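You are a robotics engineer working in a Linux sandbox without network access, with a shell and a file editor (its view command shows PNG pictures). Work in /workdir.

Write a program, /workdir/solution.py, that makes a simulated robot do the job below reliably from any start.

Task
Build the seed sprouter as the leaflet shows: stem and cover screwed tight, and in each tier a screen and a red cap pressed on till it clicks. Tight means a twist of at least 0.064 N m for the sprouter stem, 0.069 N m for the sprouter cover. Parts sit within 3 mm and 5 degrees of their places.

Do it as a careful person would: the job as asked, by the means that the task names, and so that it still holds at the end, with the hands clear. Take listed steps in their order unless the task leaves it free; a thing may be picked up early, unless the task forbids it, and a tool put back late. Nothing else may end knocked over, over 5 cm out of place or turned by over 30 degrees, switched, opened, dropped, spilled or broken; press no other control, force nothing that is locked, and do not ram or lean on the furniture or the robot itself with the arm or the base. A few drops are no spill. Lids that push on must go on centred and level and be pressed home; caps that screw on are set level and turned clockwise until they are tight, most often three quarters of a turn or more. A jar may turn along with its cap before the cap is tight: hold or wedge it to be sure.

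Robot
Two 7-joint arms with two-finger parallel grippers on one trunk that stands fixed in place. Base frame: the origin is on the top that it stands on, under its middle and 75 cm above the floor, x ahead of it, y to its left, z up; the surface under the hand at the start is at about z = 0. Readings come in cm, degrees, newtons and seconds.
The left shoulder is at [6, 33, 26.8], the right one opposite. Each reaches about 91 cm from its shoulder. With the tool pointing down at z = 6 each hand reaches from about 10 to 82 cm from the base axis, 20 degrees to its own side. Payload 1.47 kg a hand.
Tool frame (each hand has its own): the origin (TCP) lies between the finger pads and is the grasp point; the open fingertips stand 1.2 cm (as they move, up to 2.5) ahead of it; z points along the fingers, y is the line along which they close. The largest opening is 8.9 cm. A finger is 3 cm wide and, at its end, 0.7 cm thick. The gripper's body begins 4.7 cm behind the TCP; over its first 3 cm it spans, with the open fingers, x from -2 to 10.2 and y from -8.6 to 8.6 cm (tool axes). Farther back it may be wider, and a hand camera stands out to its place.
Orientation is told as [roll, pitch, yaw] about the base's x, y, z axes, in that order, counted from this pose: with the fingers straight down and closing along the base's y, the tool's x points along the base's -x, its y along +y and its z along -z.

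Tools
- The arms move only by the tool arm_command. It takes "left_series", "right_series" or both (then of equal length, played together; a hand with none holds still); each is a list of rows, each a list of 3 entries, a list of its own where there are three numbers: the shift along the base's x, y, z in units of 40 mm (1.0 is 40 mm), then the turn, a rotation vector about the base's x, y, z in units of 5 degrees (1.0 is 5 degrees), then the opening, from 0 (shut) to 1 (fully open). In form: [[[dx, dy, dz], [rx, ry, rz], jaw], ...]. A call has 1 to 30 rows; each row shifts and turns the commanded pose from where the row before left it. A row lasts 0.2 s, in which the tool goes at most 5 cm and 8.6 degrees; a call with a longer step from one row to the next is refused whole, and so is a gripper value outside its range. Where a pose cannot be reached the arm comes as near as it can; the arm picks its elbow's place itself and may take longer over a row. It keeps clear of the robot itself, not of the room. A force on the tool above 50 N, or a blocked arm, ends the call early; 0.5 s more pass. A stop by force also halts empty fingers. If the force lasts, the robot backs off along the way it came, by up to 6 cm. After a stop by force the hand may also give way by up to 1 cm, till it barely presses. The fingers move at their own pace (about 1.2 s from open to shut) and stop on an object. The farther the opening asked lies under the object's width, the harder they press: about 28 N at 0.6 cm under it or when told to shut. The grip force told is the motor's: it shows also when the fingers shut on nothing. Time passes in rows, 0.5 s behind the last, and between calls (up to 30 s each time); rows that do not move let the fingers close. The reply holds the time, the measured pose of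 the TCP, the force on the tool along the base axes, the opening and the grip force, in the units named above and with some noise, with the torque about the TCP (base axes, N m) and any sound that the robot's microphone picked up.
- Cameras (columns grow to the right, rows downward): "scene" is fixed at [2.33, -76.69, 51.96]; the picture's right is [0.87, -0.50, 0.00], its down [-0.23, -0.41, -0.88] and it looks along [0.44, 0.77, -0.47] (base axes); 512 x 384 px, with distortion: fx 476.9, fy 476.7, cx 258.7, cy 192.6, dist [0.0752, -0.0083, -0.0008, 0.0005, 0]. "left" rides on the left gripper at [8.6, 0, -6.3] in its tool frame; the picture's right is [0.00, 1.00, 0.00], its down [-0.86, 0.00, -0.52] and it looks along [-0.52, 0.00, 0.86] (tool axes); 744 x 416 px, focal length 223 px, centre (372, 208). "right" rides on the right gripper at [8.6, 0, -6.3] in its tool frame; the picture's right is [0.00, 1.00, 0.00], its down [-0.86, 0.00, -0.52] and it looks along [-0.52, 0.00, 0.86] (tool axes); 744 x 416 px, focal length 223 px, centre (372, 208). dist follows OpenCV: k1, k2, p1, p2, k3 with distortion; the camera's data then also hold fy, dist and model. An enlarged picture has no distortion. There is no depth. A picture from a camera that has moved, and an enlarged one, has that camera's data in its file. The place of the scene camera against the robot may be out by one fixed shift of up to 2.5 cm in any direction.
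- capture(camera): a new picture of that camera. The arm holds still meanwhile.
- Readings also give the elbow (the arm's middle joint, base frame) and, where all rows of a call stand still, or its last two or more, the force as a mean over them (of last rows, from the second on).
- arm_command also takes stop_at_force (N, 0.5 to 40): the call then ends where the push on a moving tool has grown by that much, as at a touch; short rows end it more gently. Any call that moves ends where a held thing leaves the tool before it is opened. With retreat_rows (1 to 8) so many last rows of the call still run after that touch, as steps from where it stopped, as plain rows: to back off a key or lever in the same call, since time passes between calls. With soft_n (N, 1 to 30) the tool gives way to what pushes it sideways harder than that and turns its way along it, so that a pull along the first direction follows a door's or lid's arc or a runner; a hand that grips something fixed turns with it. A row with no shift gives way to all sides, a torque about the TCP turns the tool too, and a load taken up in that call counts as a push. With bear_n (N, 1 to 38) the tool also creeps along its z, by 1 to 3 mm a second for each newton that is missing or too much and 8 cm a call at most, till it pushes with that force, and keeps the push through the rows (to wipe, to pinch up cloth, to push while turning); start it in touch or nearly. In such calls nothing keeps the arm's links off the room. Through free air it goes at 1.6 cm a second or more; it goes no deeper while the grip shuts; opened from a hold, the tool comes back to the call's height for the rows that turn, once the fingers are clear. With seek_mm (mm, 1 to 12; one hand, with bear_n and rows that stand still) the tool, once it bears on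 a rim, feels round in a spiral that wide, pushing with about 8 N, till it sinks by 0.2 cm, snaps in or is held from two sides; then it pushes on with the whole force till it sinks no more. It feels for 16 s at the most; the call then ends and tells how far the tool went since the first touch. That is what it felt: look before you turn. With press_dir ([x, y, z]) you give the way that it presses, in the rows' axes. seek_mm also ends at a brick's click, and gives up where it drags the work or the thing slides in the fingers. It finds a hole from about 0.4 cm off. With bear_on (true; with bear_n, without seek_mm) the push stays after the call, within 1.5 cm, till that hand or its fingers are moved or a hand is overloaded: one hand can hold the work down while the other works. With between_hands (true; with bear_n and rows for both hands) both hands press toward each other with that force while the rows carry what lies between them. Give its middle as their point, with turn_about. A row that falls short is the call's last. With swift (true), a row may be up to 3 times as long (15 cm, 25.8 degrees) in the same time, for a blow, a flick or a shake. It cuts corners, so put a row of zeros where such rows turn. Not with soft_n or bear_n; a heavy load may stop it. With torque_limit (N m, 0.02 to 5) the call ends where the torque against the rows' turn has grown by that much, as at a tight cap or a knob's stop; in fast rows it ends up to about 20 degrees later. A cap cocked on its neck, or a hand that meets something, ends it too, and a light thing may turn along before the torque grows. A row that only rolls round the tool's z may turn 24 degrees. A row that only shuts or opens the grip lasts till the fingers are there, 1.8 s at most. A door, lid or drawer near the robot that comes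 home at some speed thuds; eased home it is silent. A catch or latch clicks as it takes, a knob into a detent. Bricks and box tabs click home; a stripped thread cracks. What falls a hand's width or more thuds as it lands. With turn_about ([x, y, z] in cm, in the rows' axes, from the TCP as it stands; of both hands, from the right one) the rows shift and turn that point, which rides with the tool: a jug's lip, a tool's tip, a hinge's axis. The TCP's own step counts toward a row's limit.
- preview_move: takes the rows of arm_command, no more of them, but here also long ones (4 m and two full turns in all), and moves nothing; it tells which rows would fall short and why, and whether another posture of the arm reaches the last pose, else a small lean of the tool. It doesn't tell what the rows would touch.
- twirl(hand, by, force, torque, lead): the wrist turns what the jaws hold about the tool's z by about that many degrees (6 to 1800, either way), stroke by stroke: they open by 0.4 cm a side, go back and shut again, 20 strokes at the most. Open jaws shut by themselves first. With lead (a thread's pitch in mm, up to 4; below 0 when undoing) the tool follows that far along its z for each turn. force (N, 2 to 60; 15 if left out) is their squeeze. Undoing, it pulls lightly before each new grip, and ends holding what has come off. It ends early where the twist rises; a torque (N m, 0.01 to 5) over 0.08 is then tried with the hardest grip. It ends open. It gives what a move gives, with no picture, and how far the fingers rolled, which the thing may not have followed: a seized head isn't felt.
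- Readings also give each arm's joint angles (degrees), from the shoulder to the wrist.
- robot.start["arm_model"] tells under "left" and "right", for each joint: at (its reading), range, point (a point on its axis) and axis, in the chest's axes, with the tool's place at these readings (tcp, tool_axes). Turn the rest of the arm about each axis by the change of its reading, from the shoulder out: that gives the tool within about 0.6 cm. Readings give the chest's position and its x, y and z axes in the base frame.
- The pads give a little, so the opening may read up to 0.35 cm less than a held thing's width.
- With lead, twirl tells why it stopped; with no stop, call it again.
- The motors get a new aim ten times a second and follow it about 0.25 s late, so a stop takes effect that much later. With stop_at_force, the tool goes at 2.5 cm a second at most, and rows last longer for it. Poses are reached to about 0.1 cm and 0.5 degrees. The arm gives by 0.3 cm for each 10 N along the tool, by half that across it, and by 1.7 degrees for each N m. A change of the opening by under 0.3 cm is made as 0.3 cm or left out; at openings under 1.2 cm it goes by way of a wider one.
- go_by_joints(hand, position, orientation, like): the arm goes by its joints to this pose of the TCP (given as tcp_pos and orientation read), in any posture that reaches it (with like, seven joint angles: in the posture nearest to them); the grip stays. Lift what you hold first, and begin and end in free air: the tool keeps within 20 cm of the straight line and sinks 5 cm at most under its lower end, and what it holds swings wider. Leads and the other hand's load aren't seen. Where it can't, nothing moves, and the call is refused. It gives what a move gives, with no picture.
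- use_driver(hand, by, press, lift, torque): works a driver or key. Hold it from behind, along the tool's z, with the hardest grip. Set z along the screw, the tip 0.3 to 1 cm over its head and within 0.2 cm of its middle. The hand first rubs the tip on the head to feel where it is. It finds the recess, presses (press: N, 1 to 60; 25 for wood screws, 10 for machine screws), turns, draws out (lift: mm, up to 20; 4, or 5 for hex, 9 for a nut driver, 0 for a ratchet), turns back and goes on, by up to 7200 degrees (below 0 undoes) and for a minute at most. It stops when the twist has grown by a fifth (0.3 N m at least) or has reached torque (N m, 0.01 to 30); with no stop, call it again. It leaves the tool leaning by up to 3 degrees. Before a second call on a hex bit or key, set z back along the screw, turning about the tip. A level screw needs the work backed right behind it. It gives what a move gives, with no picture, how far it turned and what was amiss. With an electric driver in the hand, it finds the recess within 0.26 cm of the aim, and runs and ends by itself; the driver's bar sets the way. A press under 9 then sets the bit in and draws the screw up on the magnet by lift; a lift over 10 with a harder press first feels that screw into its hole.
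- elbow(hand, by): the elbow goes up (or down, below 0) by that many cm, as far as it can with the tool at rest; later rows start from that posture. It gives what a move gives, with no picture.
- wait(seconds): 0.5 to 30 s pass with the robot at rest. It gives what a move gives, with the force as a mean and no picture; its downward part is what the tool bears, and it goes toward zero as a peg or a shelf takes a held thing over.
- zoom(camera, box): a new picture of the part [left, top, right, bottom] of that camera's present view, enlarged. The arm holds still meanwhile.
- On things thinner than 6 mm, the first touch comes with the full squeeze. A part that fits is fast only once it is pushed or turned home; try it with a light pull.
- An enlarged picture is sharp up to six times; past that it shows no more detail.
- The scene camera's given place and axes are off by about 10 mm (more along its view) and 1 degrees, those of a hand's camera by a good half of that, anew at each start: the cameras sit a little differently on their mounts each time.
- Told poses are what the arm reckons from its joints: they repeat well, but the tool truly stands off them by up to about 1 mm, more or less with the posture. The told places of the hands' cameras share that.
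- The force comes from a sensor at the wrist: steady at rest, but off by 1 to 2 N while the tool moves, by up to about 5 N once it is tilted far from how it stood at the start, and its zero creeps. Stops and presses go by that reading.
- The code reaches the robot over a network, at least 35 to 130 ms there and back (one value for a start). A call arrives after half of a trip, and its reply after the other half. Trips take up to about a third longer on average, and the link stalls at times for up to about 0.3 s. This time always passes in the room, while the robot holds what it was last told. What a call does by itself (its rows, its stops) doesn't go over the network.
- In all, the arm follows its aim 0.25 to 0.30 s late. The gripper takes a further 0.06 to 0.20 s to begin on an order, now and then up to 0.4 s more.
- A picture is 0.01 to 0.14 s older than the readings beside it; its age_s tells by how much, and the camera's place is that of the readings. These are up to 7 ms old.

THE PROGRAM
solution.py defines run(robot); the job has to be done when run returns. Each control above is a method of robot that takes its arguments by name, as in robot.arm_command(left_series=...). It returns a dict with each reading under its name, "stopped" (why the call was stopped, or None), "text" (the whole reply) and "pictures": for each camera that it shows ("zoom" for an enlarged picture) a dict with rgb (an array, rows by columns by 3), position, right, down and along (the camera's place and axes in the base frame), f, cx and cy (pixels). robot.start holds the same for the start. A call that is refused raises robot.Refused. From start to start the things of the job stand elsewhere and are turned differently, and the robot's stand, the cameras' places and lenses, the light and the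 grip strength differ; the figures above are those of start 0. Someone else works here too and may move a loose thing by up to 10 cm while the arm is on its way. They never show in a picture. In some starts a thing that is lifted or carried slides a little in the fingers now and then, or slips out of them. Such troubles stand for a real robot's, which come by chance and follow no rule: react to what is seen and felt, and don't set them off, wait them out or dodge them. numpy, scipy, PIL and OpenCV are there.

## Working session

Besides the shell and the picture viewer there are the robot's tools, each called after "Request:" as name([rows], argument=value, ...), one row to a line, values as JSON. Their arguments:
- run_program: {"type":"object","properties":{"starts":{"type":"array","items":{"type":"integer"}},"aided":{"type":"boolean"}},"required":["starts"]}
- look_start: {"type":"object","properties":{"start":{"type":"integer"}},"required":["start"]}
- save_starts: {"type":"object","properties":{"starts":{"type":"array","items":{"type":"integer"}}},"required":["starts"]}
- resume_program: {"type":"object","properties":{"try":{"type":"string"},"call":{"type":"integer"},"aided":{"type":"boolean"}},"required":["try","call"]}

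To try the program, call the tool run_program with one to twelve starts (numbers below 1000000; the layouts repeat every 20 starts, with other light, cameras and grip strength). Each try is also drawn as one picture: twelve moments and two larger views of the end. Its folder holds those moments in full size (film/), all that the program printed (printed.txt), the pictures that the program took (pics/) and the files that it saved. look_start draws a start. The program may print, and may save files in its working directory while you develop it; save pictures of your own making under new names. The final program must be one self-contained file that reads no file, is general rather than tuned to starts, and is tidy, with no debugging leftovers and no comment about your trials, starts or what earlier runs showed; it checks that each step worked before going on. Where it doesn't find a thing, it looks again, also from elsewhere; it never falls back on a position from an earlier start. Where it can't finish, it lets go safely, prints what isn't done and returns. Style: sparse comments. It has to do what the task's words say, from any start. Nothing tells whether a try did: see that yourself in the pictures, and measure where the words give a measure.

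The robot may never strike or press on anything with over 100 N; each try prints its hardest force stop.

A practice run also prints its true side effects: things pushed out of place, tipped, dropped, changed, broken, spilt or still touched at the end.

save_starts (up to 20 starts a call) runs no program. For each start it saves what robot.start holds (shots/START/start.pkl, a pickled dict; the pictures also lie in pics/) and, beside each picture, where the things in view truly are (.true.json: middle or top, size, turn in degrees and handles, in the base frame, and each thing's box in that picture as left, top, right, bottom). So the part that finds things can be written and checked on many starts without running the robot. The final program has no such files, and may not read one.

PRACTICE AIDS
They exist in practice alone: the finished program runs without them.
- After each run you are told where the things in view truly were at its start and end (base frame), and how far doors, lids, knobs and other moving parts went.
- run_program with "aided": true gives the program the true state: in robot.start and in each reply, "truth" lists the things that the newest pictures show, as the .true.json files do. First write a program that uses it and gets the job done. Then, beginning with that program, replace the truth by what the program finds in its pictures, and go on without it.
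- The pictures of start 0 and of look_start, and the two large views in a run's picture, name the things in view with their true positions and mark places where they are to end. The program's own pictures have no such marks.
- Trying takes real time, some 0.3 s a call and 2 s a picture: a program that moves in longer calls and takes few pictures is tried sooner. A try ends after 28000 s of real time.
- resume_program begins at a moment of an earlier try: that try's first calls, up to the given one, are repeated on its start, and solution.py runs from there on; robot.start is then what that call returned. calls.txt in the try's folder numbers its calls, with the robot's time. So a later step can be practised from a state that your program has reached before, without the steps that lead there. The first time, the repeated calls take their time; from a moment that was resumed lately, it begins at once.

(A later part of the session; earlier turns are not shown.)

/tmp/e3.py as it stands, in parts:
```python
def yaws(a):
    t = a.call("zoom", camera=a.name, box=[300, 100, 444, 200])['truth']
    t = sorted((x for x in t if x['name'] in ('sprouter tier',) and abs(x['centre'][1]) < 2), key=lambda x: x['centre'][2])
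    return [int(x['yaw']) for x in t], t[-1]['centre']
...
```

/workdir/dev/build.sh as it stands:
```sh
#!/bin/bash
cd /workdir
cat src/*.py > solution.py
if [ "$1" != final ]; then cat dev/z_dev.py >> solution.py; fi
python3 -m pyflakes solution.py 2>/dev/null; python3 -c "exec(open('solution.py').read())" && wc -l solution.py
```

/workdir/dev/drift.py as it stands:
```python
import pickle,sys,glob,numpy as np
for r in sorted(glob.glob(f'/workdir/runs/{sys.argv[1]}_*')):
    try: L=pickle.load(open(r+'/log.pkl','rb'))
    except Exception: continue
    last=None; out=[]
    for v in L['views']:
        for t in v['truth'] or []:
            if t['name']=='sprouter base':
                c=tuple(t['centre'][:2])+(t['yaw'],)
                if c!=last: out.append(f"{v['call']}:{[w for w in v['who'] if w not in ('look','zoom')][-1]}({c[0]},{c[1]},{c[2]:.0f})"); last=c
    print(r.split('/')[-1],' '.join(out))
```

```bash
cd /workdir; ls runs/021_start33 runs/021_start33/film; python3 dev/drift.py 035; python3 -c "
from PIL import Image
print(Image.open('runs/021_start33/film.png').size)"
```

```text
runs/021_start33:
calls.txt
dev.txt
film
film.png
log.pkl
pics
printed.txt
solution.py

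runs/021_start33/film:
00_0s.png
01_58s.png
02_105s.png
03_182s.png
04_281s.png
05_436s.png
06_601s.png
07_833s.png
08_1029s.png
09_1268s.png
10_1484s.png
11_1800s.png
035_start61 3:sweep(35.0,0.0,-90) 102:install(35.1,0.1,-90) 108:on_stack(35.1,0.0,-90) 135:on_stack(35.1,0.1,-90) 212:on_stack(35.1,0.0,-90) 516:install(35.2,0.0,-90) 590:install(35.3,0.1,-90)
035_start62 3:sweep(35.0,0.0,-90) 104:install(35.1,0.1,-90) 187:sight_cap(35.2,0.1,-90) 577:install(35.3,0.0,-90)
035_start63 3:sweep(35.0,0.0,-90) 91:install(35.1,-0.1,-90) 323:on_stack(35.1,-0.2,-90) 559:install(35.3,0.0,-90)
(1280, 1000)
```

View /workdir/runs/021_start33/film.png

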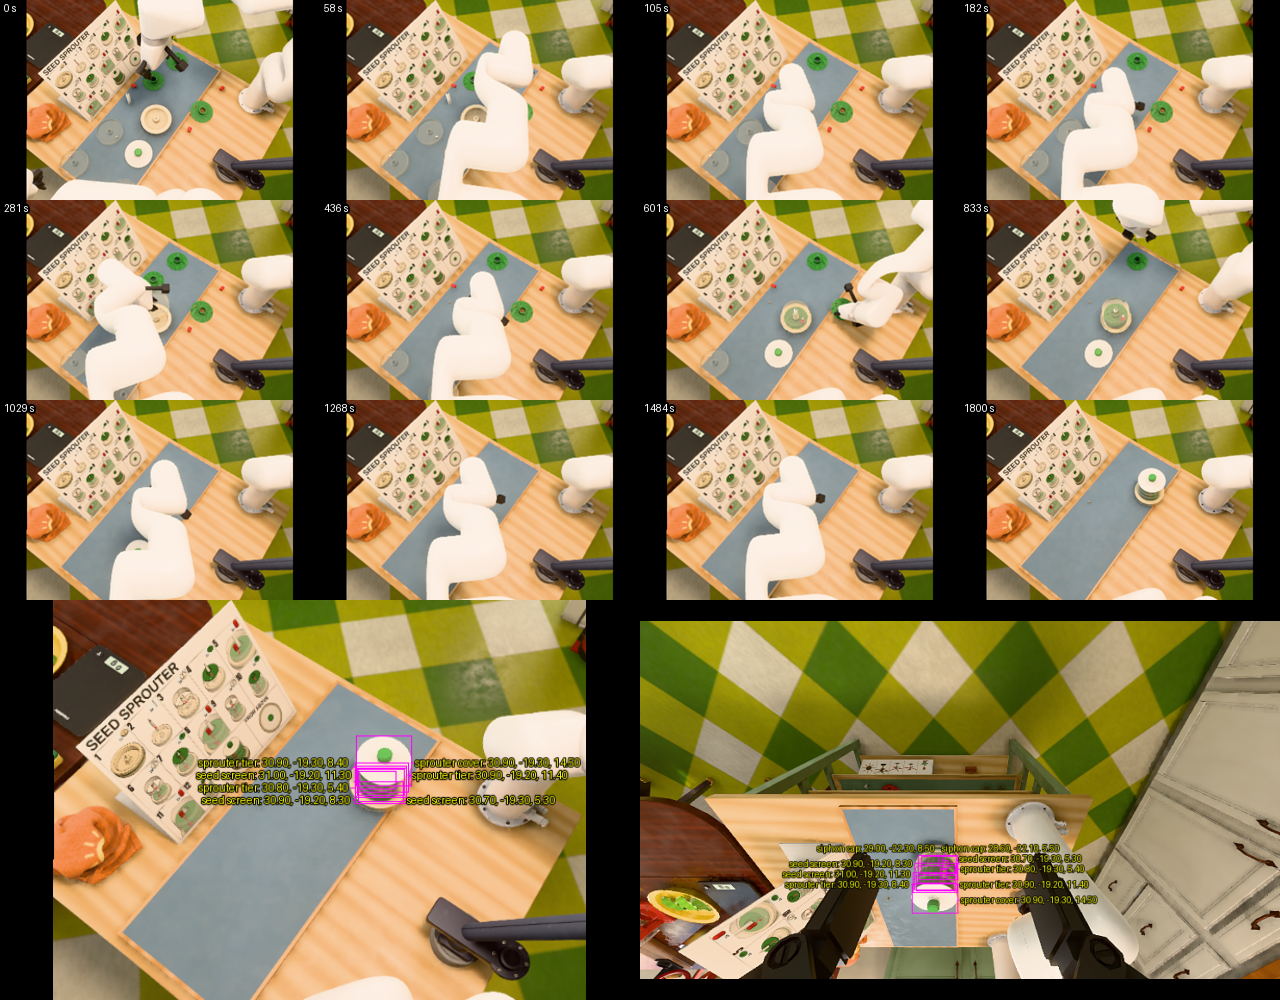

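```bash
cd /workdir; dev/build.sh; rm -rf dev/src_036; cp -r src dev/src_036
```

```text
1641 solution.py
```

Request:
run_program(starts=[64,65,66,67,68,69,70,71,72,73], aided=true)

```text
start 64: the program ran to its end; ended at 1214 s after 543 calls; force stops 0; side effects: none; picture: runs/036_start64/film.png
truly, at the start (base frame, cm): sprouter tier middle [43.5, 16.7, 2.4], turned -80.0 degrees; seed screen middle [42.5, -15.0, 2.0], turned -90.0 degrees; sprouter tier middle [42.3, 33.6, 2.4], turned -148.0 degrees; seed screen middle [42.9, -27.4, 2.0], turned -105.0 degrees; sprouter tier middle [28.0, 30.0, 2.4], turned -90.0 degrees; seed screen middle [21.9, -28.1, 2.0], turned 70.0 degrees; sprouter stem middle [44.5, 0.0, 6.0], turned -90.0 degrees; siphon cap middle [15.0, 3.3, 0.8], turned -48.0 degrees; siphon cap middle [15.0, -17.7, 0.8], turned 7.0 degrees; siphon cap middle [30.3, -19.6, 1.7], turned 146.0 degrees; sprouter cover middle [27.5, 15.5, 2.5], turned -90.0 degrees; sprouter leaflet middle [63.8, -4.0, 13.3], turned -90.0 degrees; sprouter work board middle [35.0, 0.0, 1.1], turned -90.0 degrees; sprouter base middle [30.0, 0.0, 3.0], turned -90.0 degrees; orange t-shirt middle [68.6, 29.3, 3.2], its own corners (two of the hem, then the upper outer ends) [[70.0, 21.1, 0.2], [68.2, 27.9, 0.2], [78.9, 34.0, 0.1], [61.1, 23.6, 0.1]], the middle of its top edge [71.1, 37.0, 0.6], 19% lying open
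truly, at the end (base frame, cm): sprouter tier middle [30.0, 0.1, 5.4], turned -89.0 degrees; seed screen middle [29.8, 0.1, 5.3], turned -89.0 degrees; sprouter tier middle [30.0, 0.0, 11.4], turned -90.0 degrees; seed screen middle [29.9, 0.1, 11.3], turned -90.0 degrees; sprouter tier middle [29.9, 0.1, 8.4], turned -90.0 degrees; seed screen middle [29.8, 0.1, 8.3], turned -86.0 degrees; sprouter stem middle [30.0, 0.0, 9.0], turned -127.0 degrees; siphon cap middle [26.3, 0.0, 8.5], turned -31.0 degrees; sprouter cover middle [30.0, 0.0, 14.5], turned -55.0 degrees
Looking again: the cap is not where it was expected.
The sprouter is built.
calls 543 pics 105 cpu 43 t 1213.8

start 65: the program ran to its end; ended at 1099 s after 517 calls; force stops 0; side effects: none; picture: runs/036_start65/film.png
truly, at the start (base frame, cm): sprouter tier middle [47.5, 15.5, 2.4], turned -90.0 degrees; seed screen middle [47.5, -15.0, 2.0], turned -90.0 degrees; sprouter tier middle [49.4, 33.4, 2.4], turned 155.0 degrees; seed screen middle [48.8, -30.2, 2.0], turned 14.0 degrees; sprouter tier middle [31.3, 24.6, 2.4], turned 138.0 degrees; seed screen middle [30.4, -30.8, 2.0], turned -132.0 degrees; sprouter stem middle [49.5, 0.0, 6.0], turned -90.0 degrees; siphon cap middle [27.1, -15.3, 1.7], turned -118.0 degrees; siphon cap middle [21.2, -9.8, 0.8], turned -122.0 degrees; siphon cap middle [48.3, -3.4, 1.7], turned 137.0 degrees; sprouter cover middle [19.9, 5.1, 2.0], turned 75.0 degrees; sprouter base middle [35.0, 0.0, 3.0], turned -90.0 degrees; sprouter work board middle [40.0, 0.0, 1.1], turned -90.0 degrees; sprouter leaflet middle [67.5, -4.0, 13.3], turned -90.0 degrees; orange t-shirt middle [73.6, 29.3, 3.2], its own corners (two of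 the hem, then the upper outer ends) [[75.0, 21.1, 0.2], [73.2, 27.9, 0.2], [83.9, 33.9, 0.1], [66.1, 23.6, 0.1]], the middle of its top edge [76.1, 37.0, 0.6], 19% lying open
truly, at the end (base frame, cm): sprouter tier middle [35.2, -0.1, 5.4], turned -89.0 degrees; seed screen middle [35.2, -0.1, 5.3], turned -89.0 degrees; sprouter tier middle [35.1, -0.1, 11.4], turned -88.0 degrees; seed screen middle [35.2, -0.2, 11.3], turned -88.0 degrees; sprouter tier middle [35.2, -0.1, 8.4], turned -88.0 degrees; seed screen middle [35.2, -0.2, 8.3], turned -88.0 degrees; sprouter stem middle [35.2, 0.0, 9.0], turned -133.0 degrees; siphon cap middle [31.6, -0.2, 8.5], turned 10.0 degrees; siphon cap middle [31.5, -0.2, 11.5], turned 176.0 degrees; siphon cap middle [31.6, -0.2, 5.5], turned 10.0 degrees; sprouter cover middle [35.2, 0.0, 14.5], turned 78.0 degrees
The sprouter is built.
calls 517 pics 98 cpu 39 t 1099.4

start 66: the program ran to its end; ended at 1136 s after 523 calls; force stops 0; side effects: none; picture: runs/036_start66/film.png
truly, at the start (base frame, cm): sprouter tier middle [47.5, 15.5, 2.4], turned -90.0 degrees; seed screen middle [48.9, -16.5, 2.0], turned -90.0 degrees; sprouter tier middle [53.3, 33.3, 2.4], turned 165.0 degrees; seed screen middle [45.1, -31.8, 2.0], turned 49.0 degrees; sprouter tier middle [35.5, 28.0, 2.4], turned 2.0 degrees; seed screen middle [24.5, -28.3, 1.9], turned 34.0 degrees; sprouter stem middle [49.5, 0.0, 6.0], turned -90.0 degrees; siphon cap middle [21.0, -6.0, 0.8], turned -139.0 degrees; siphon cap middle [23.7, -11.5, 0.8], turned -1.0 degrees; siphon cap middle [54.5, -30.0, 1.7], turned -146.0 degrees; sprouter cover middle [19.4, 18.9, 1.6], turned -153.0 degrees; sprouter base middle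 [35.0, 0.0, 3.0], turned -90.0 degrees; sprouter work board middle [40.0, 0.0, 1.1], turned -90.0 degrees; sprouter leaflet middle [69.3, -4.5, 13.3], turned -93.0 degrees; orange t-shirt middle [73.6, 29.3, 3.2], its own corners (two of the hem, then the upper outer ends) [[75.0, 21.1, 0.2], [73.2, 27.9, 0.2], [83.9, 33.9, 0.1], [66.1, 23.6, 0.1]], the middle of its top edge [76.1, 37.0, 0.6], 19% lying open
truly, at the end (base frame, cm): sprouter tier middle [35.1, -0.2, 5.4], turned -89.0 degrees; seed screen middle [35.2, -0.2, 5.3], turned -88.0 degrees; sprouter tier middle [35.1, -0.3, 11.4], turned -89.0 degrees; seed screen middle [35.2, -0.3, 11.3], turned -89.0 degrees; sprouter tier middle [35.1, -0.2, 8.4], turned -90.0 degrees; seed screen middle [35.1, -0.3, 8.3], turned -90.0 degrees; sprouter stem middle [35.1, -0.2, 9.0], turned -131.0 degrees; siphon cap middle [31.5, -0.3, 5.5], turned 17.0 degrees; siphon cap middle [31.5, -0.3, 8.5], turned 24.0 degrees; siphon cap middle [31.5, -0.3, 11.5], turned 23.0 degrees; sprouter cover middle [35.1, -0.2, 14.5], turned -142.0 degrees
Looking again: stopped in row 8 (left hand): the held thing left the tool; the commanded pose is now the measured one.
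The sprouter is built.
calls 523 pics 103 cpu 47 t 1135.9

start 67: the program ran to its end; ended at 1237 s after 581 calls; force stops 0; side effects: none; picture: runs/036_start67/film.png
truly, at the start (base frame, cm): sprouter tier middle [47.5, 15.5, 2.4], turned -90.0 degrees; seed screen middle [49.6, -14.6, 2.0], turned -76.0 degrees; sprouter tier middle [40.5, 34.4, 2.4], turned 112.0 degrees; seed screen middle [47.5, -28.5, 2.0], turned -90.0 degrees; sprouter tier middle [23.5, 32.6, 2.2], turned -4.0 degrees; seed screen middle [23.3, -26.4, 1.8], turned -91.0 degrees; sprouter stem middle [49.5, 0.0, 6.0], turned -90.0 degrees; siphon cap middle [26.2, 0.6, 1.7], turned -121.0 degrees; siphon cap middle [28.0, -17.6, 1.7], turned -114.0 degrees; siphon cap middle [44.7, -0.2, 1.7], turned -149.0 degrees; sprouter cover middle [25.3, 17.5, 2.5], turned -71.0 degrees; sprouter work board middle [40.0, 0.0, 1.1], turned -90.0 degrees; sprouter base middle [35.0, 0.0, 3.0], turned -90.0 degrees; sprouter leaflet middle [67.5, -4.0, 13.3], turned -90.0 degrees
truly, at the end (base frame, cm): sprouter tier middle [35.3, -0.4, 5.4], turned -89.0 degrees; seed screen middle [35.3, -0.3, 5.3], turned -88.0 degrees; sprouter tier middle [35.4, -0.3, 11.4], turned -88.0 degrees; seed screen middle [35.4, -0.3, 11.3], turned -88.0 degrees; sprouter tier middle [35.4, -0.4, 8.4], turned -89.0 degrees; seed screen middle [35.4, -0.4, 8.3], turned -88.0 degrees; sprouter stem middle [35.3, -0.3, 9.0], turned -49.0 degrees; siphon cap middle [31.8, -0.4, 8.5], turned -9.0 degrees; siphon cap middle [31.8, -0.5, 11.5], turned 11.0 degrees; siphon cap middle [31.7, -0.4, 5.5], turned -9.0 degrees; sprouter cover middle [35.3, -0.3, 14.5], turned -51.0 degrees
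The sprouter is built.
calls 581 pics 101 cpu 40 t 1236.7

start 68: the program ran to its end; ended at 1075 s after 499 calls; force stops 0; side effects: none; picture: runs/036_start68/film.png
truly, at the start (base frame, cm): sprouter tier middle [42.5, 15.5, 2.4], turned -90.0 degrees; seed screen middle [39.0, -14.4, 2.0], turned 12.0 degrees; sprouter tier middle [45.0, 33.5, 2.4], turned -4.0 degrees; seed screen middle [40.1, -30.3, 2.0], turned -161.0 degrees; sprouter tier middle [22.5, 32.1, 2.4], turned 109.0 degrees; seed screen middle [21.3, -25.7, 2.0], turned 17.0 degrees; sprouter stem middle [44.5, 0.0, 6.0], turned -90.0 degrees; siphon cap middle [23.8, -15.4, 1.7], turned -113.0 degrees; siphon cap middle [20.7, -5.0, 1.7], turned -134.0 degrees; siphon cap middle [30.5, -26.8, 1.7], turned 90.0 degrees; sprouter cover middle [19.8, 14.1, 2.4], turned -86.0 degrees; sprouter leaflet middle [62.5, -4.0, 13.3], turned -90.0 degrees; sprouter work board middle [35.0, 0.0, 1.1], turned -90.0 degrees; sprouter base middle [30.0, 0.0, 3.0], turned -90.0 degrees; orange t-shirt middle [68.6, 29.3, 3.2], its own corners (two of the hem, then the upper outer ends) [[70.0, 21.1, 0.2], [68.2, 27.9, 0.2], [78.9, 34.0, 0.1], [61.1, 23.6, 0.1]], the middle of its top edge [71.1, 37.0, 0.6], 19% lying open
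truly, at the end (base frame, cm): sprouter tier middle [30.2, -0.3, 5.4], turned -89.0 degrees; seed screen middle [30.3, -0.3, 5.3], turned -89.0 degrees; sprouter tier middle [30.1, -0.2, 11.4], turned -89.0 degrees; seed screen middle [30.1, -0.2, 11.3], turned -89.0 degrees; sprouter tier middle [30.1, -0.3, 8.4], turned -89.0 degrees; seed screen middle [30.2, -0.2, 8.3], turned -88.0 degrees; sprouter stem middle [30.1, -0.2, 9.0], turned -54.0 degrees; siphon cap middle [26.5, -0.3, 8.5], turned -12.0 degrees; siphon cap middle [26.6, -0.3, 5.5], turned 25.0 degrees; siphon cap middle [26.5, -0.3, 11.5], turned 15.0 degrees; sprouter cover middle [30.1, -0.2, 14.5], turned -58.0 degrees
Looking again: the screen is not where it was expected.
The sprouter is built.
calls 499 pics 101 cpu 41 t 1074.6

start 69: the program ran to its end; ended at 1205 s after 545 calls; force stops 0; side effects: none; picture: runs/036_start69/film.png
truly, at the start (base frame, cm): sprouter tier middle [46.9, 16.9, 2.4], turned 25.0 degrees; seed screen middle [45.5, -15.7, 2.0], turned -78.0 degrees; sprouter tier middle [53.4, 33.0, 2.4], turned -167.0 degrees; seed screen middle [47.5, -28.5, 2.0], turned -90.0 degrees; sprouter tier middle [23.8, 32.4, 2.2], turned 12.0 degrees; seed screen middle [32.9, -30.6, 2.0], turned 22.0 degrees; sprouter stem middle [49.5, 0.0, 6.0], turned -90.0 degrees; siphon cap middle [21.3, 3.9, 0.8], turned 81.0 degrees; siphon cap middle [19.7, -1.5, 0.8], turned -20.0 degrees; siphon cap middle [54.7, -3.5, 1.7], turned -170.0 degrees; sprouter cover middle [24.3, 15.0, 2.4], turned 108.0 degrees; sprouter leaflet middle [68.8, -4.1, 13.3], turned -92.0 degrees; sprouter work board middle [40.0, 0.0, 1.1], turned -90.0 degrees; sprouter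 base middle [35.0, 0.0, 3.0], turned -90.0 degrees; orange t-shirt middle [73.6, 29.3, 3.2], its own corners (two of the hem, then the upper outer ends) [[75.0, 21.1, 0.2], [73.2, 27.9, 0.2], [83.9, 33.9, 0.1], [66.1, 23.6, 0.1]], the middle of its top edge [76.1, 37.0, 0.6], 19% lying open
truly, at the end (base frame, cm): sprouter tier middle [35.3, -0.2, 5.4], turned -88.0 degrees; seed screen middle [35.3, -0.2, 5.3], turned -88.0 degrees; sprouter tier middle [35.3, -0.3, 11.4], turned -90.0 degrees; seed screen middle [35.4, -0.2, 11.3], turned -89.0 degrees; sprouter tier middle [35.3, -0.3, 8.4], turned -90.0 degrees; seed screen middle [35.3, -0.2, 8.3], turned -90.0 degrees; sprouter stem middle [35.3, -0.2, 9.0], turned -50.0 degrees; siphon cap middle [31.7, -0.3, 5.5], turned 7.0 degrees; siphon cap middle [31.7, -0.3, 8.5], turned 29.0 degrees; siphon cap middle [31.7, -0.3, 11.5], turned 10.0 degrees; sprouter cover middle [35.3, -0.2, 14.5], turned 140.0 degrees
Looking again: the cover is not where it was expected.
The sprouter is built.
calls 545 pics 101 cpu 42 t 1205.3

start 70: the program ran to its end; ended at 1231 s after 558 calls; force stops 0; side effects: none; picture: runs/036_start70/film.png
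truly, at the start (base frame, cm): sprouter tier middle [47.4, 18.0, 2.4], turned -65.0 degrees; seed screen middle [47.5, -15.0, 2.0], turned -90.0 degrees; sprouter tier middle [54.1, 34.6, 2.4], turned 9.0 degrees; seed screen middle [47.5, -28.5, 2.0], turned -90.0 degrees; sprouter tier middle [33.0, 30.0, 2.4], turned -90.0 degrees; seed screen middle [31.1, -29.7, 2.0], turned -5.0 degrees; sprouter stem middle [49.5, 0.0, 6.0], turned -90.0 degrees; siphon cap middle [25.1, -21.8, 1.7], turned 141.0 degrees; siphon cap middle [25.2, -0.9, 1.7], turned 136.0 degrees; siphon cap middle [36.2, -12.4, 1.7], turned -174.0 degrees; sprouter cover middle [32.5, 15.5, 2.5], turned -90.0 degrees; sprouter work board middle [40.0, 0.0, 1.1], turned -90.0 degrees; sprouter base middle [35.0, 0.0, 3.0], turned -90.0 degrees; sprouter leaflet middle [68.2, -4.3, 13.3], turned -88.0 degrees; orange t-shirt middle [73.6, 29.3, 3.2], its own corners (two of the hem, then the upper outer ends) [[74.9, 21.1, 0.2], [73.2, 27.9, 0.2], [83.9, 34.0, 0.1], [66.1, 23.6, 0.1]], the middle of its top edge [76.1, 37.0, 0.6], 19% lying open
truly, at the end (base frame, cm): sprouter tier middle [35.3, -0.3, 5.4], turned -88.0 degrees; seed screen middle [35.3, -0.2, 5.3], turned -88.0 degrees; sprouter tier middle [35.3, -0.2, 11.4], turned -90.0 degrees; seed screen middle [35.3, -0.2, 11.3], turned -90.0 degrees; sprouter tier middle [35.3, -0.2, 8.4], turned -90.0 degrees; seed screen middle [35.4, -0.4, 8.3], turned -90.0 degrees; sprouter stem middle [35.2, -0.2, 9.0], turned -53.0 degrees; siphon cap middle [31.7, -0.2, 11.5], turned 116.0 degrees; siphon cap middle [31.7, -0.2, 8.5], turned -25.0 degrees; siphon cap middle [31.7, -0.4, 5.5], turned 12.0 degrees; sprouter cover middle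 [35.2, -0.2, 14.5], turned -127.0 degrees
Looking again: the cap is not where it was expected.
Looking again: the fingertips missed the cap.
The sprouter is built.
calls 558 pics 110 cpu 51 t 1230.8

start 71: the program ran to its end; ended at 1092 s after 510 calls; force stops 0; side effects: none; picture: runs/036_start71/film.png
truly, at the start (base frame, cm): sprouter tier middle [47.5, 15.5, 2.4], turned -90.0 degrees; seed screen middle [49.1, -8.0, 2.0], turned 10.0 degrees; sprouter tier middle [42.9, 31.1, 2.4], turned 37.0 degrees; seed screen middle [49.8, -27.6, 2.0], turned -82.0 degrees; sprouter tier middle [24.8, 30.7, 2.4], turned -98.0 degrees; seed screen middle [28.9, -27.9, 2.0], turned 106.0 degrees; sprouter stem middle [49.5, 0.0, 6.0], turned -90.0 degrees; siphon cap middle [23.0, -3.4, 0.8], turned -132.0 degrees; siphon cap middle [26.4, -12.1, 1.7], turned 92.0 degrees; siphon cap middle [37.5, -15.1, 1.7], turned 120.0 degrees; sprouter cover middle [33.3, 14.4, 2.5], turned -169.0 degrees; sprouter work board middle [40.0, 0.0, 1.1], turned -90.0 degrees; sprouter base middle [35.0, 0.0, 3.0], turned -90.0 degrees; sprouter leaflet middle [69.7, -4.3, 13.3], turned -93.0 degrees; orange t-shirt middle [73.6, 29.3, 3.2], its own corners (two of the hem, then the upper outer ends) [[75.0, 21.1, 0.2], [73.2, 27.9, 0.2], [83.9, 33.9, 0.1], [66.1, 23.6, 0.1]], the middle of its top edge [76.1, 37.0, 0.6], 19% lying open
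truly, at the end (base frame, cm): sprouter tier middle [35.1, -0.3, 5.4], turned -89.0 degrees; seed screen middle [35.1, -0.3, 5.3], turned -88.0 degrees; sprouter tier middle [35.1, -0.3, 8.4], turned -88.0 degrees; seed screen middle [35.1, -0.3, 11.3], turned -91.0 degrees; sprouter tier middle [35.2, -0.3, 11.4], turned -92.0 degrees; seed screen middle [35.2, -0.3, 8.3], turned -87.0 degrees; sprouter stem middle [35.1, -0.3, 9.0], turned -50.0 degrees; siphon cap middle [31.5, -0.4, 5.5], turned 24.0 degrees; siphon cap middle [31.6, -0.2, 11.5], turned -11.0 degrees; siphon cap middle [31.5, -0.5, 8.5], turned 24.0 degrees; sprouter cover middle [35.1, -0.3, 14.5], turned 163.0 degrees
The sprouter is built.
calls 510 pics 98 cpu 39 t 1091.6

start 72: the program ran to its end; ended at 1144 s after 523 calls; force stops 0; side effects: none; picture: runs/036_start72/film.png
truly, at the start (base frame, cm): sprouter tier middle [45.2, 17.4, 2.4], turned 86.0 degrees; seed screen middle [47.5, -15.0, 2.0], turned -90.0 degrees; sprouter tier middle [55.9, 32.5, 2.3], turned 77.0 degrees; seed screen middle [47.5, -28.5, 2.0], turned -90.0 degrees; sprouter tier middle [28.9, 33.1, 2.4], turned -23.0 degrees; seed screen middle [26.7, -16.2, 2.0], turned -83.0 degrees; sprouter stem middle [49.5, 0.0, 6.0], turned -90.0 degrees; siphon cap middle [25.4, -26.1, 1.7], turned 152.0 degrees; siphon cap middle [22.2, -1.2, 0.8], turned 103.0 degrees; siphon cap middle [38.7, -15.2, 1.7], turned 99.0 degrees; sprouter cover middle [22.7, 14.6, 2.2], turned 166.0 degrees; sprouter base middle [35.0, 0.0, 3.0], turned -90.0 degrees; sprouter work board middle [40.0, 0.0, 1.1], turned -90.0 degrees; sprouter leaflet middle [70.7, -4.2, 13.3], turned -93.0 degrees
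truly, at the end (base frame, cm): sprouter tier middle [35.3, 0.0, 5.4], turned -88.0 degrees; seed screen middle [35.3, -0.2, 8.3], turned -88.0 degrees; sprouter tier middle [35.3, 0.0, 11.4], turned -91.0 degrees; seed screen middle [35.3, -0.1, 11.3], turned -90.0 degrees; sprouter tier middle [35.3, -0.1, 8.4], turned -88.0 degrees; seed screen middle [35.4, -0.1, 5.3], turned -89.0 degrees; sprouter stem middle [35.3, -0.1, 9.0], turned -132.0 degrees; siphon cap middle [31.7, 0.0, 11.5], turned 6.0 degrees; siphon cap middle [31.7, -0.1, 5.5], turned 11.0 degrees; siphon cap middle [31.7, -0.2, 8.5], turned -12.0 degrees; sprouter cover middle [35.3, -0.1, 14.5], turned 158.0 degrees
The sprouter is built.
calls 523 pics 98 cpu 41 t 1143.5

start 73: the program ran to its end; ended at 1168 s after 538 calls; force stops 0; side effects: none; picture: runs/036_start73/film.png
truly, at the start (base frame, cm): sprouter tier middle [47.5, 15.5, 2.4], turned -90.0 degrees; seed screen middle [47.5, -15.0, 2.0], turned -90.0 degrees; sprouter tier middle [50.4, 33.1, 2.4], turned 71.0 degrees; seed screen middle [44.6, -30.1, 2.0], turned 28.0 degrees; sprouter tier middle [27.4, 31.0, 2.4], turned -146.0 degrees; seed screen middle [21.4, -15.2, 1.6], turned 88.0 degrees; sprouter stem middle [49.5, 0.0, 6.0], turned -90.0 degrees; siphon cap middle [20.0, -30.1, 0.8], turned -8.0 degrees; siphon cap middle [21.3, -5.1, 0.8], turned 106.0 degrees; siphon cap middle [53.1, -7.5, 1.7], turned 100.0 degrees; sprouter cover middle [32.5, 15.5, 2.5], turned -90.0 degrees; sprouter leaflet middle [67.5, -4.0, 13.3], turned -90.0 degrees; sprouter base middle [35.0, 0.0, 3.0], turned -90.0 degrees; sprouter work board middle [40.0, 0.0, 1.1], turned -90.0 degrees
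truly, at the end (base frame, cm): sprouter tier middle [35.2, -0.3, 5.4], turned -89.0 degrees; seed screen middle [35.3, -0.3, 5.3], turned -88.0 degrees; sprouter tier middle [35.2, -0.3, 11.4], turned -91.0 degrees; seed screen middle [35.2, -0.3, 11.3], turned -91.0 degrees; sprouter tier middle [35.2, -0.2, 8.4], turned -90.0 degrees; seed screen middle [35.3, -0.3, 8.3], turned -90.0 degrees; sprouter stem middle [35.2, -0.2, 9.0], turned -49.0 degrees; siphon cap middle [31.6, -0.2, 11.5], turned 50.0 degrees; siphon cap middle [31.6, -0.4, 5.5], turned 2.0 degrees; siphon cap middle [31.6, -0.2, 8.5], turned 26.0 degrees; sprouter cover middle [35.2, -0.2, 14.5], turned -143.0 degrees
The sprouter is built.
calls 538 pics 101 cpu 39 t 1168.3
```

```bash
cd /workdir; grep -B14 -A3 "fingertips missed" runs/036_start70/dev.txt | cut -c1-190; grep -h "on_stack cap v\|take_hold\|locate_cap" runs/036_start70/dev.txt | cut -c1-170 | tail -8; python3 - <<'E'
import re,glob
for d in sorted(glob.glob('runs/03[56]*')):
    Ls=open(d+'/dev.txt').read().split('\n'); tw=[]; snaps=0; yaws=[]
    for i,l in enumerate(Ls):
        if 'heard' in l and ('snap' in l or 'click' in l): snaps+=1
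        if 'YAWS after' in l:
            m=next(k for k in Ls[i::-1] if ' T [' in k); tw.append(float(re.search(r' T \[(.*?)\]',m).group(1).split()[2]))
            yaws.append(re.search(r"'base', ([-\d.]+)",l).group(1) if "'base'" in l else '?')
    other=set(re.findall(r'heard: ([^|\n]*)','\n'.join(Ls)))
    caps=[re.search(r'true (\[.*?\]) yaw \S+ tilt (\d+)',l).groups() for l in Ls if 'on_stack cap v' in l and 'true' in l]
    print(d[5:],tw,yaws,snaps,other,[c[0].split(',')[2][:-1]+'/'+c[1] for c in caps],sum('seek' in l for l in Ls))
E
```

```text
 421  913.3   l arm_c 6  [50.08  1.35 23.03] [  0.2 -44.8 -90.1] F [-0.5 -1.3 -1.2] w 1.59
 422  918.4   l go_by 0  [32.03 -0.19 23.05] [ 0.  -0.1  0.6] F [ 0.6 -0.2  0.2] w 1.56 q [  58.   -9.   -5.  126.   -1.   63. -127.]
 423  921.4   l arm_c 4 {'stop_at_force': 7} [32.   -0.19 17.58] [ 0.  -0.1  0.7] F [0.5 0.1 0.1] w 1.56
 424  921.4 FIT 72 sight_stack stack v [89] m 0.63 d [-0.07 -0.03 -0.01] turn 0.4 err [ 0.04 -0.06 -0.03] true [35.1, -0.1, 3.0] yaw -90.0 tilt 0
 424  921.4   -> find_mark tier v 89 dir 180.6
 425  921.4 FIT 73 in_hand cap v [90] m 0.88 d [-0.    0.02 -0.37] turn 0.8 err [0.02 0.02 0.01] true [31.6, -0.2, 14.6] yaw 117.0 tilt 0
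 426  923.1   l arm_c 2  [31.97 -0.18 17.89] [ 0.2 -0.8  0.7] F [ 0.5 -0.1 -0.1] w 1.56
 427  928.5   l arm_c 30 {'stop_at_force': 6} [31.96 -0.2  14.65] [ 0.3 -0.7  0.7] F [0.5 0.1 0.9] w 1.56 >> TOUCH24
 427  928.5 == click_cap left
 428  931.2   l arm_c 12 {'stop_at_force': 20} [32.   -0.27 14.62] [ 0.2 -0.7  0.7] F [0.3 0.1 1.9] w 1.56 >> TOUCH9
 429  932.2   l arm_c 1  [31.95 -0.22 14.62] [ 0.2 -0.7  0.7] F [ 0.7 -0.1  0.3] w 2.16
 430  933.9   l arm_c 5  [31.95 -0.22 16.4 ] [ 0.2 -0.7  0.7] F [1.  0.  0.2] w 2.19
 431  935.1   l arm_c 1  [31.96 -0.22 16.39] [ 0.2 -0.7  0.7] F [ 1.  -0.1  0.1] w 0.0
 432  938.2   l arm_c 12 {'stop_at_force': 5} [31.97 -0.28 15.12] [ 0.1 -0.8  0.7] F [0.5 0.3 4.1] w 0.0
 432  938.2 TROUBLE click_cap the fingertips missed the cap
 432  938.2 == clear_hands
 433  939.8   l arm_c 5  [31.98 -0.16 22.93] [ 0.2 -0.7  0.7] F [ 0.6 -0.2  0. ] w 0.0
 434  941.9   l arm_c 1  [31.98 -0.17 22.9 ] [ 0.2 -0.7  0.7] F [ 0.7 -0.2  0.2] w 8.88
 214  458.8 FIT 36 on_stack cap v [49] m 0.87 d [ 0.03 -0.02  0.11] turn 0.1 err [ 0.07 -0.05  0.12] true [31.5, -0.2, 5.5] yaw 11.0 tilt 0
 274  587.4   -> locate_cap v [62, 63] lean 90 dir -86.7 err [0.05 0.02 0.06] true [20.7, -2.0, 0.8] yaw 6.0 tilt 89
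 321  691.2 FIT 55 on_stack cap v [69] m 0.93 d [ 0.   -0.01  0.07] turn 0.1 err [-0.02  0.04  0.05] true [31.6, -0.2, 8.5] yaw -25.0 tilt 0
 377  800.8   -> locate_cap v [82, 83] lean 90 dir -95.7 err [ 0.01 -0.04 -0.02] true [23.1, -22.8, 0.8] yaw 175.0 tilt 89
 396  854.2   -> locate_cap v [85, 86] lean 90 dir 89.2 err [ 0.02 -0.02  0.04] true [31.3, -22.5, 1.7] yaw 0.0 tilt 89
 447  972.6 FIT 75 on_stack cap v [96] m 0.90 d [ 0.01 -0.01  0.17] turn 0.3 err [ 0.02  0.   -0.05] true [31.6, -0.2, 11.7] yaw 116.0 tilt 0
 447  972.6 == take_hold cap
 467 1005.5 FIT 77 on_stack cap v [98] m 0.89 d [ 0.02 -0.02  0.06] turn 0.3 err [ 0.05 -0.04  0.05] true [31.6, -0.1, 11.5] yaw 116.0 tilt 0
035_start61 [0.19, 0.25] ['-90.0', '-90.0'] 3 {'snap ', 'snap'} [' 5.5/0', ' 8.5/0', ' 11.5/0'] 0
035_start62 [0.2, 0.37] ['-90.0', '-90.0'] 3 {'snap ', 'snap'} [' 5.5/0', ' 8.5/0', ' 11.5/0'] 0
035_start63 [0.23, 0.36] ['-90.0', '-90.0'] 3 {'snap'} [' 5.5/0', ' 8.5/0', ' 11.5/0'] 0
036_start64 [0.17, 0.17] ['-90.0', '-91.0'] 3 {'snap ', 'snap'} [' 5.5/0', ' 8.5/0', ' 11.5/0'] 1
036_start65 [0.22, 0.14] ['-90.0', '-90.0'] 3 {'snap ', 'snap'} [' 5.5/0', ' 8.5/0', ' 11.5/0'] 0
036_start66 [0.19, 0.37] ['-90.0', '-90.0'] 3 {'snap ', 'thud ', 'snap'} [' 5.5/0', ' 8.5/0', ' 11.5/0'] 0
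036_start67 [0.21, 0.37] ['-90.0', '-90.0'] 3 {'snap ', 'snap'} [' 5.5/0', ' 8.5/0', ' 11.5/0'] 0
036_start68 [0.19, 0.4] ['-90.0', '-90.0'] 3 {'snap '} [' 5.5/0', ' 8.5/0', ' 11.5/0'] 1
036_start69 [0.17, 0.44] ['-90.0', '-91.0'] 3 {'snap'} [' 5.5/0', ' 8.5/0', ' 11.5/0'] 1
036_start70 [0.17, 0.26] ['-90.0', '-90.0'] 3 {'snap'} [' 5.5/0', ' 8.5/0', ' 11.7/0', ' 11.5/0'] 0
036_start71 [0.17, 0.31] ['-90.0', '-90.0'] 3 {'snap '} [' 5.5/0', ' 8.5/0', ' 11.5/0'] 0
036_start72 [0.17, 0.27] ['-90.0', '-91.0'] 3 {'snap ', 'snap'} [' 5.5/0', ' 8.5/0', ' 11.5/0'] 0
036_start73 [0.17, 0.19] ['-90.0', '-90.0'] 3 {'snap ', 'snap'} [' 5.5/0', ' 8.5/0', ' 11.5/0'] 0
```

```bash
cd /workdir && ls && ls dev src && cat dev/build.sh && wc -l src/*.py && grep -n "raised(arm.aim, -1.5)" src/*.py
```

```text
dev
dev.txt
pics
runs
shots
solution.py
src
start0
dev:
ba.py
build.sh
caps.py
clicks.py
ctx.sh
drift.py
ed.py
ex.py
ex2.py
ex3.py
exp_head.py
geo.py
holes.py
intier.py
lib.py
marks.py
marks2.py
mont.py
mounts.pkl
nudges.py
plan.py
release.py
sc.py
seg.sh
src_026
src_030
src_036
sweeps.py
tiers.py
turns.py
z_dev.py
z_inject.py

src:
a_geom.py
b_vision.py
c_find.py
d_arm.py
e_bench.py
f_job.py
#!/bin/bash
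cd /workdir
cat src/*.py > solution.py
if [ "$1" != final ]; then cat dev/z_dev.py >> solution.py; fi
python3 -m pyflakes solution.py 2>/dev/null; python3 -c "exec(open('solution.py').read())" && wc -l solution.py
  103 src/a_geom.py
  240 src/b_vision.py
  295 src/c_find.py
  232 src/d_arm.py
   85 src/e_bench.py
  587 src/f_job.py
 1542 total
src/f_job.py:464:            arm.move(raised(arm.aim, -1.5), 0.15, 20)
src/f_job.py:469:            if not arm.move(raised(arm.aim, -1.5), 0.15, 5):
```

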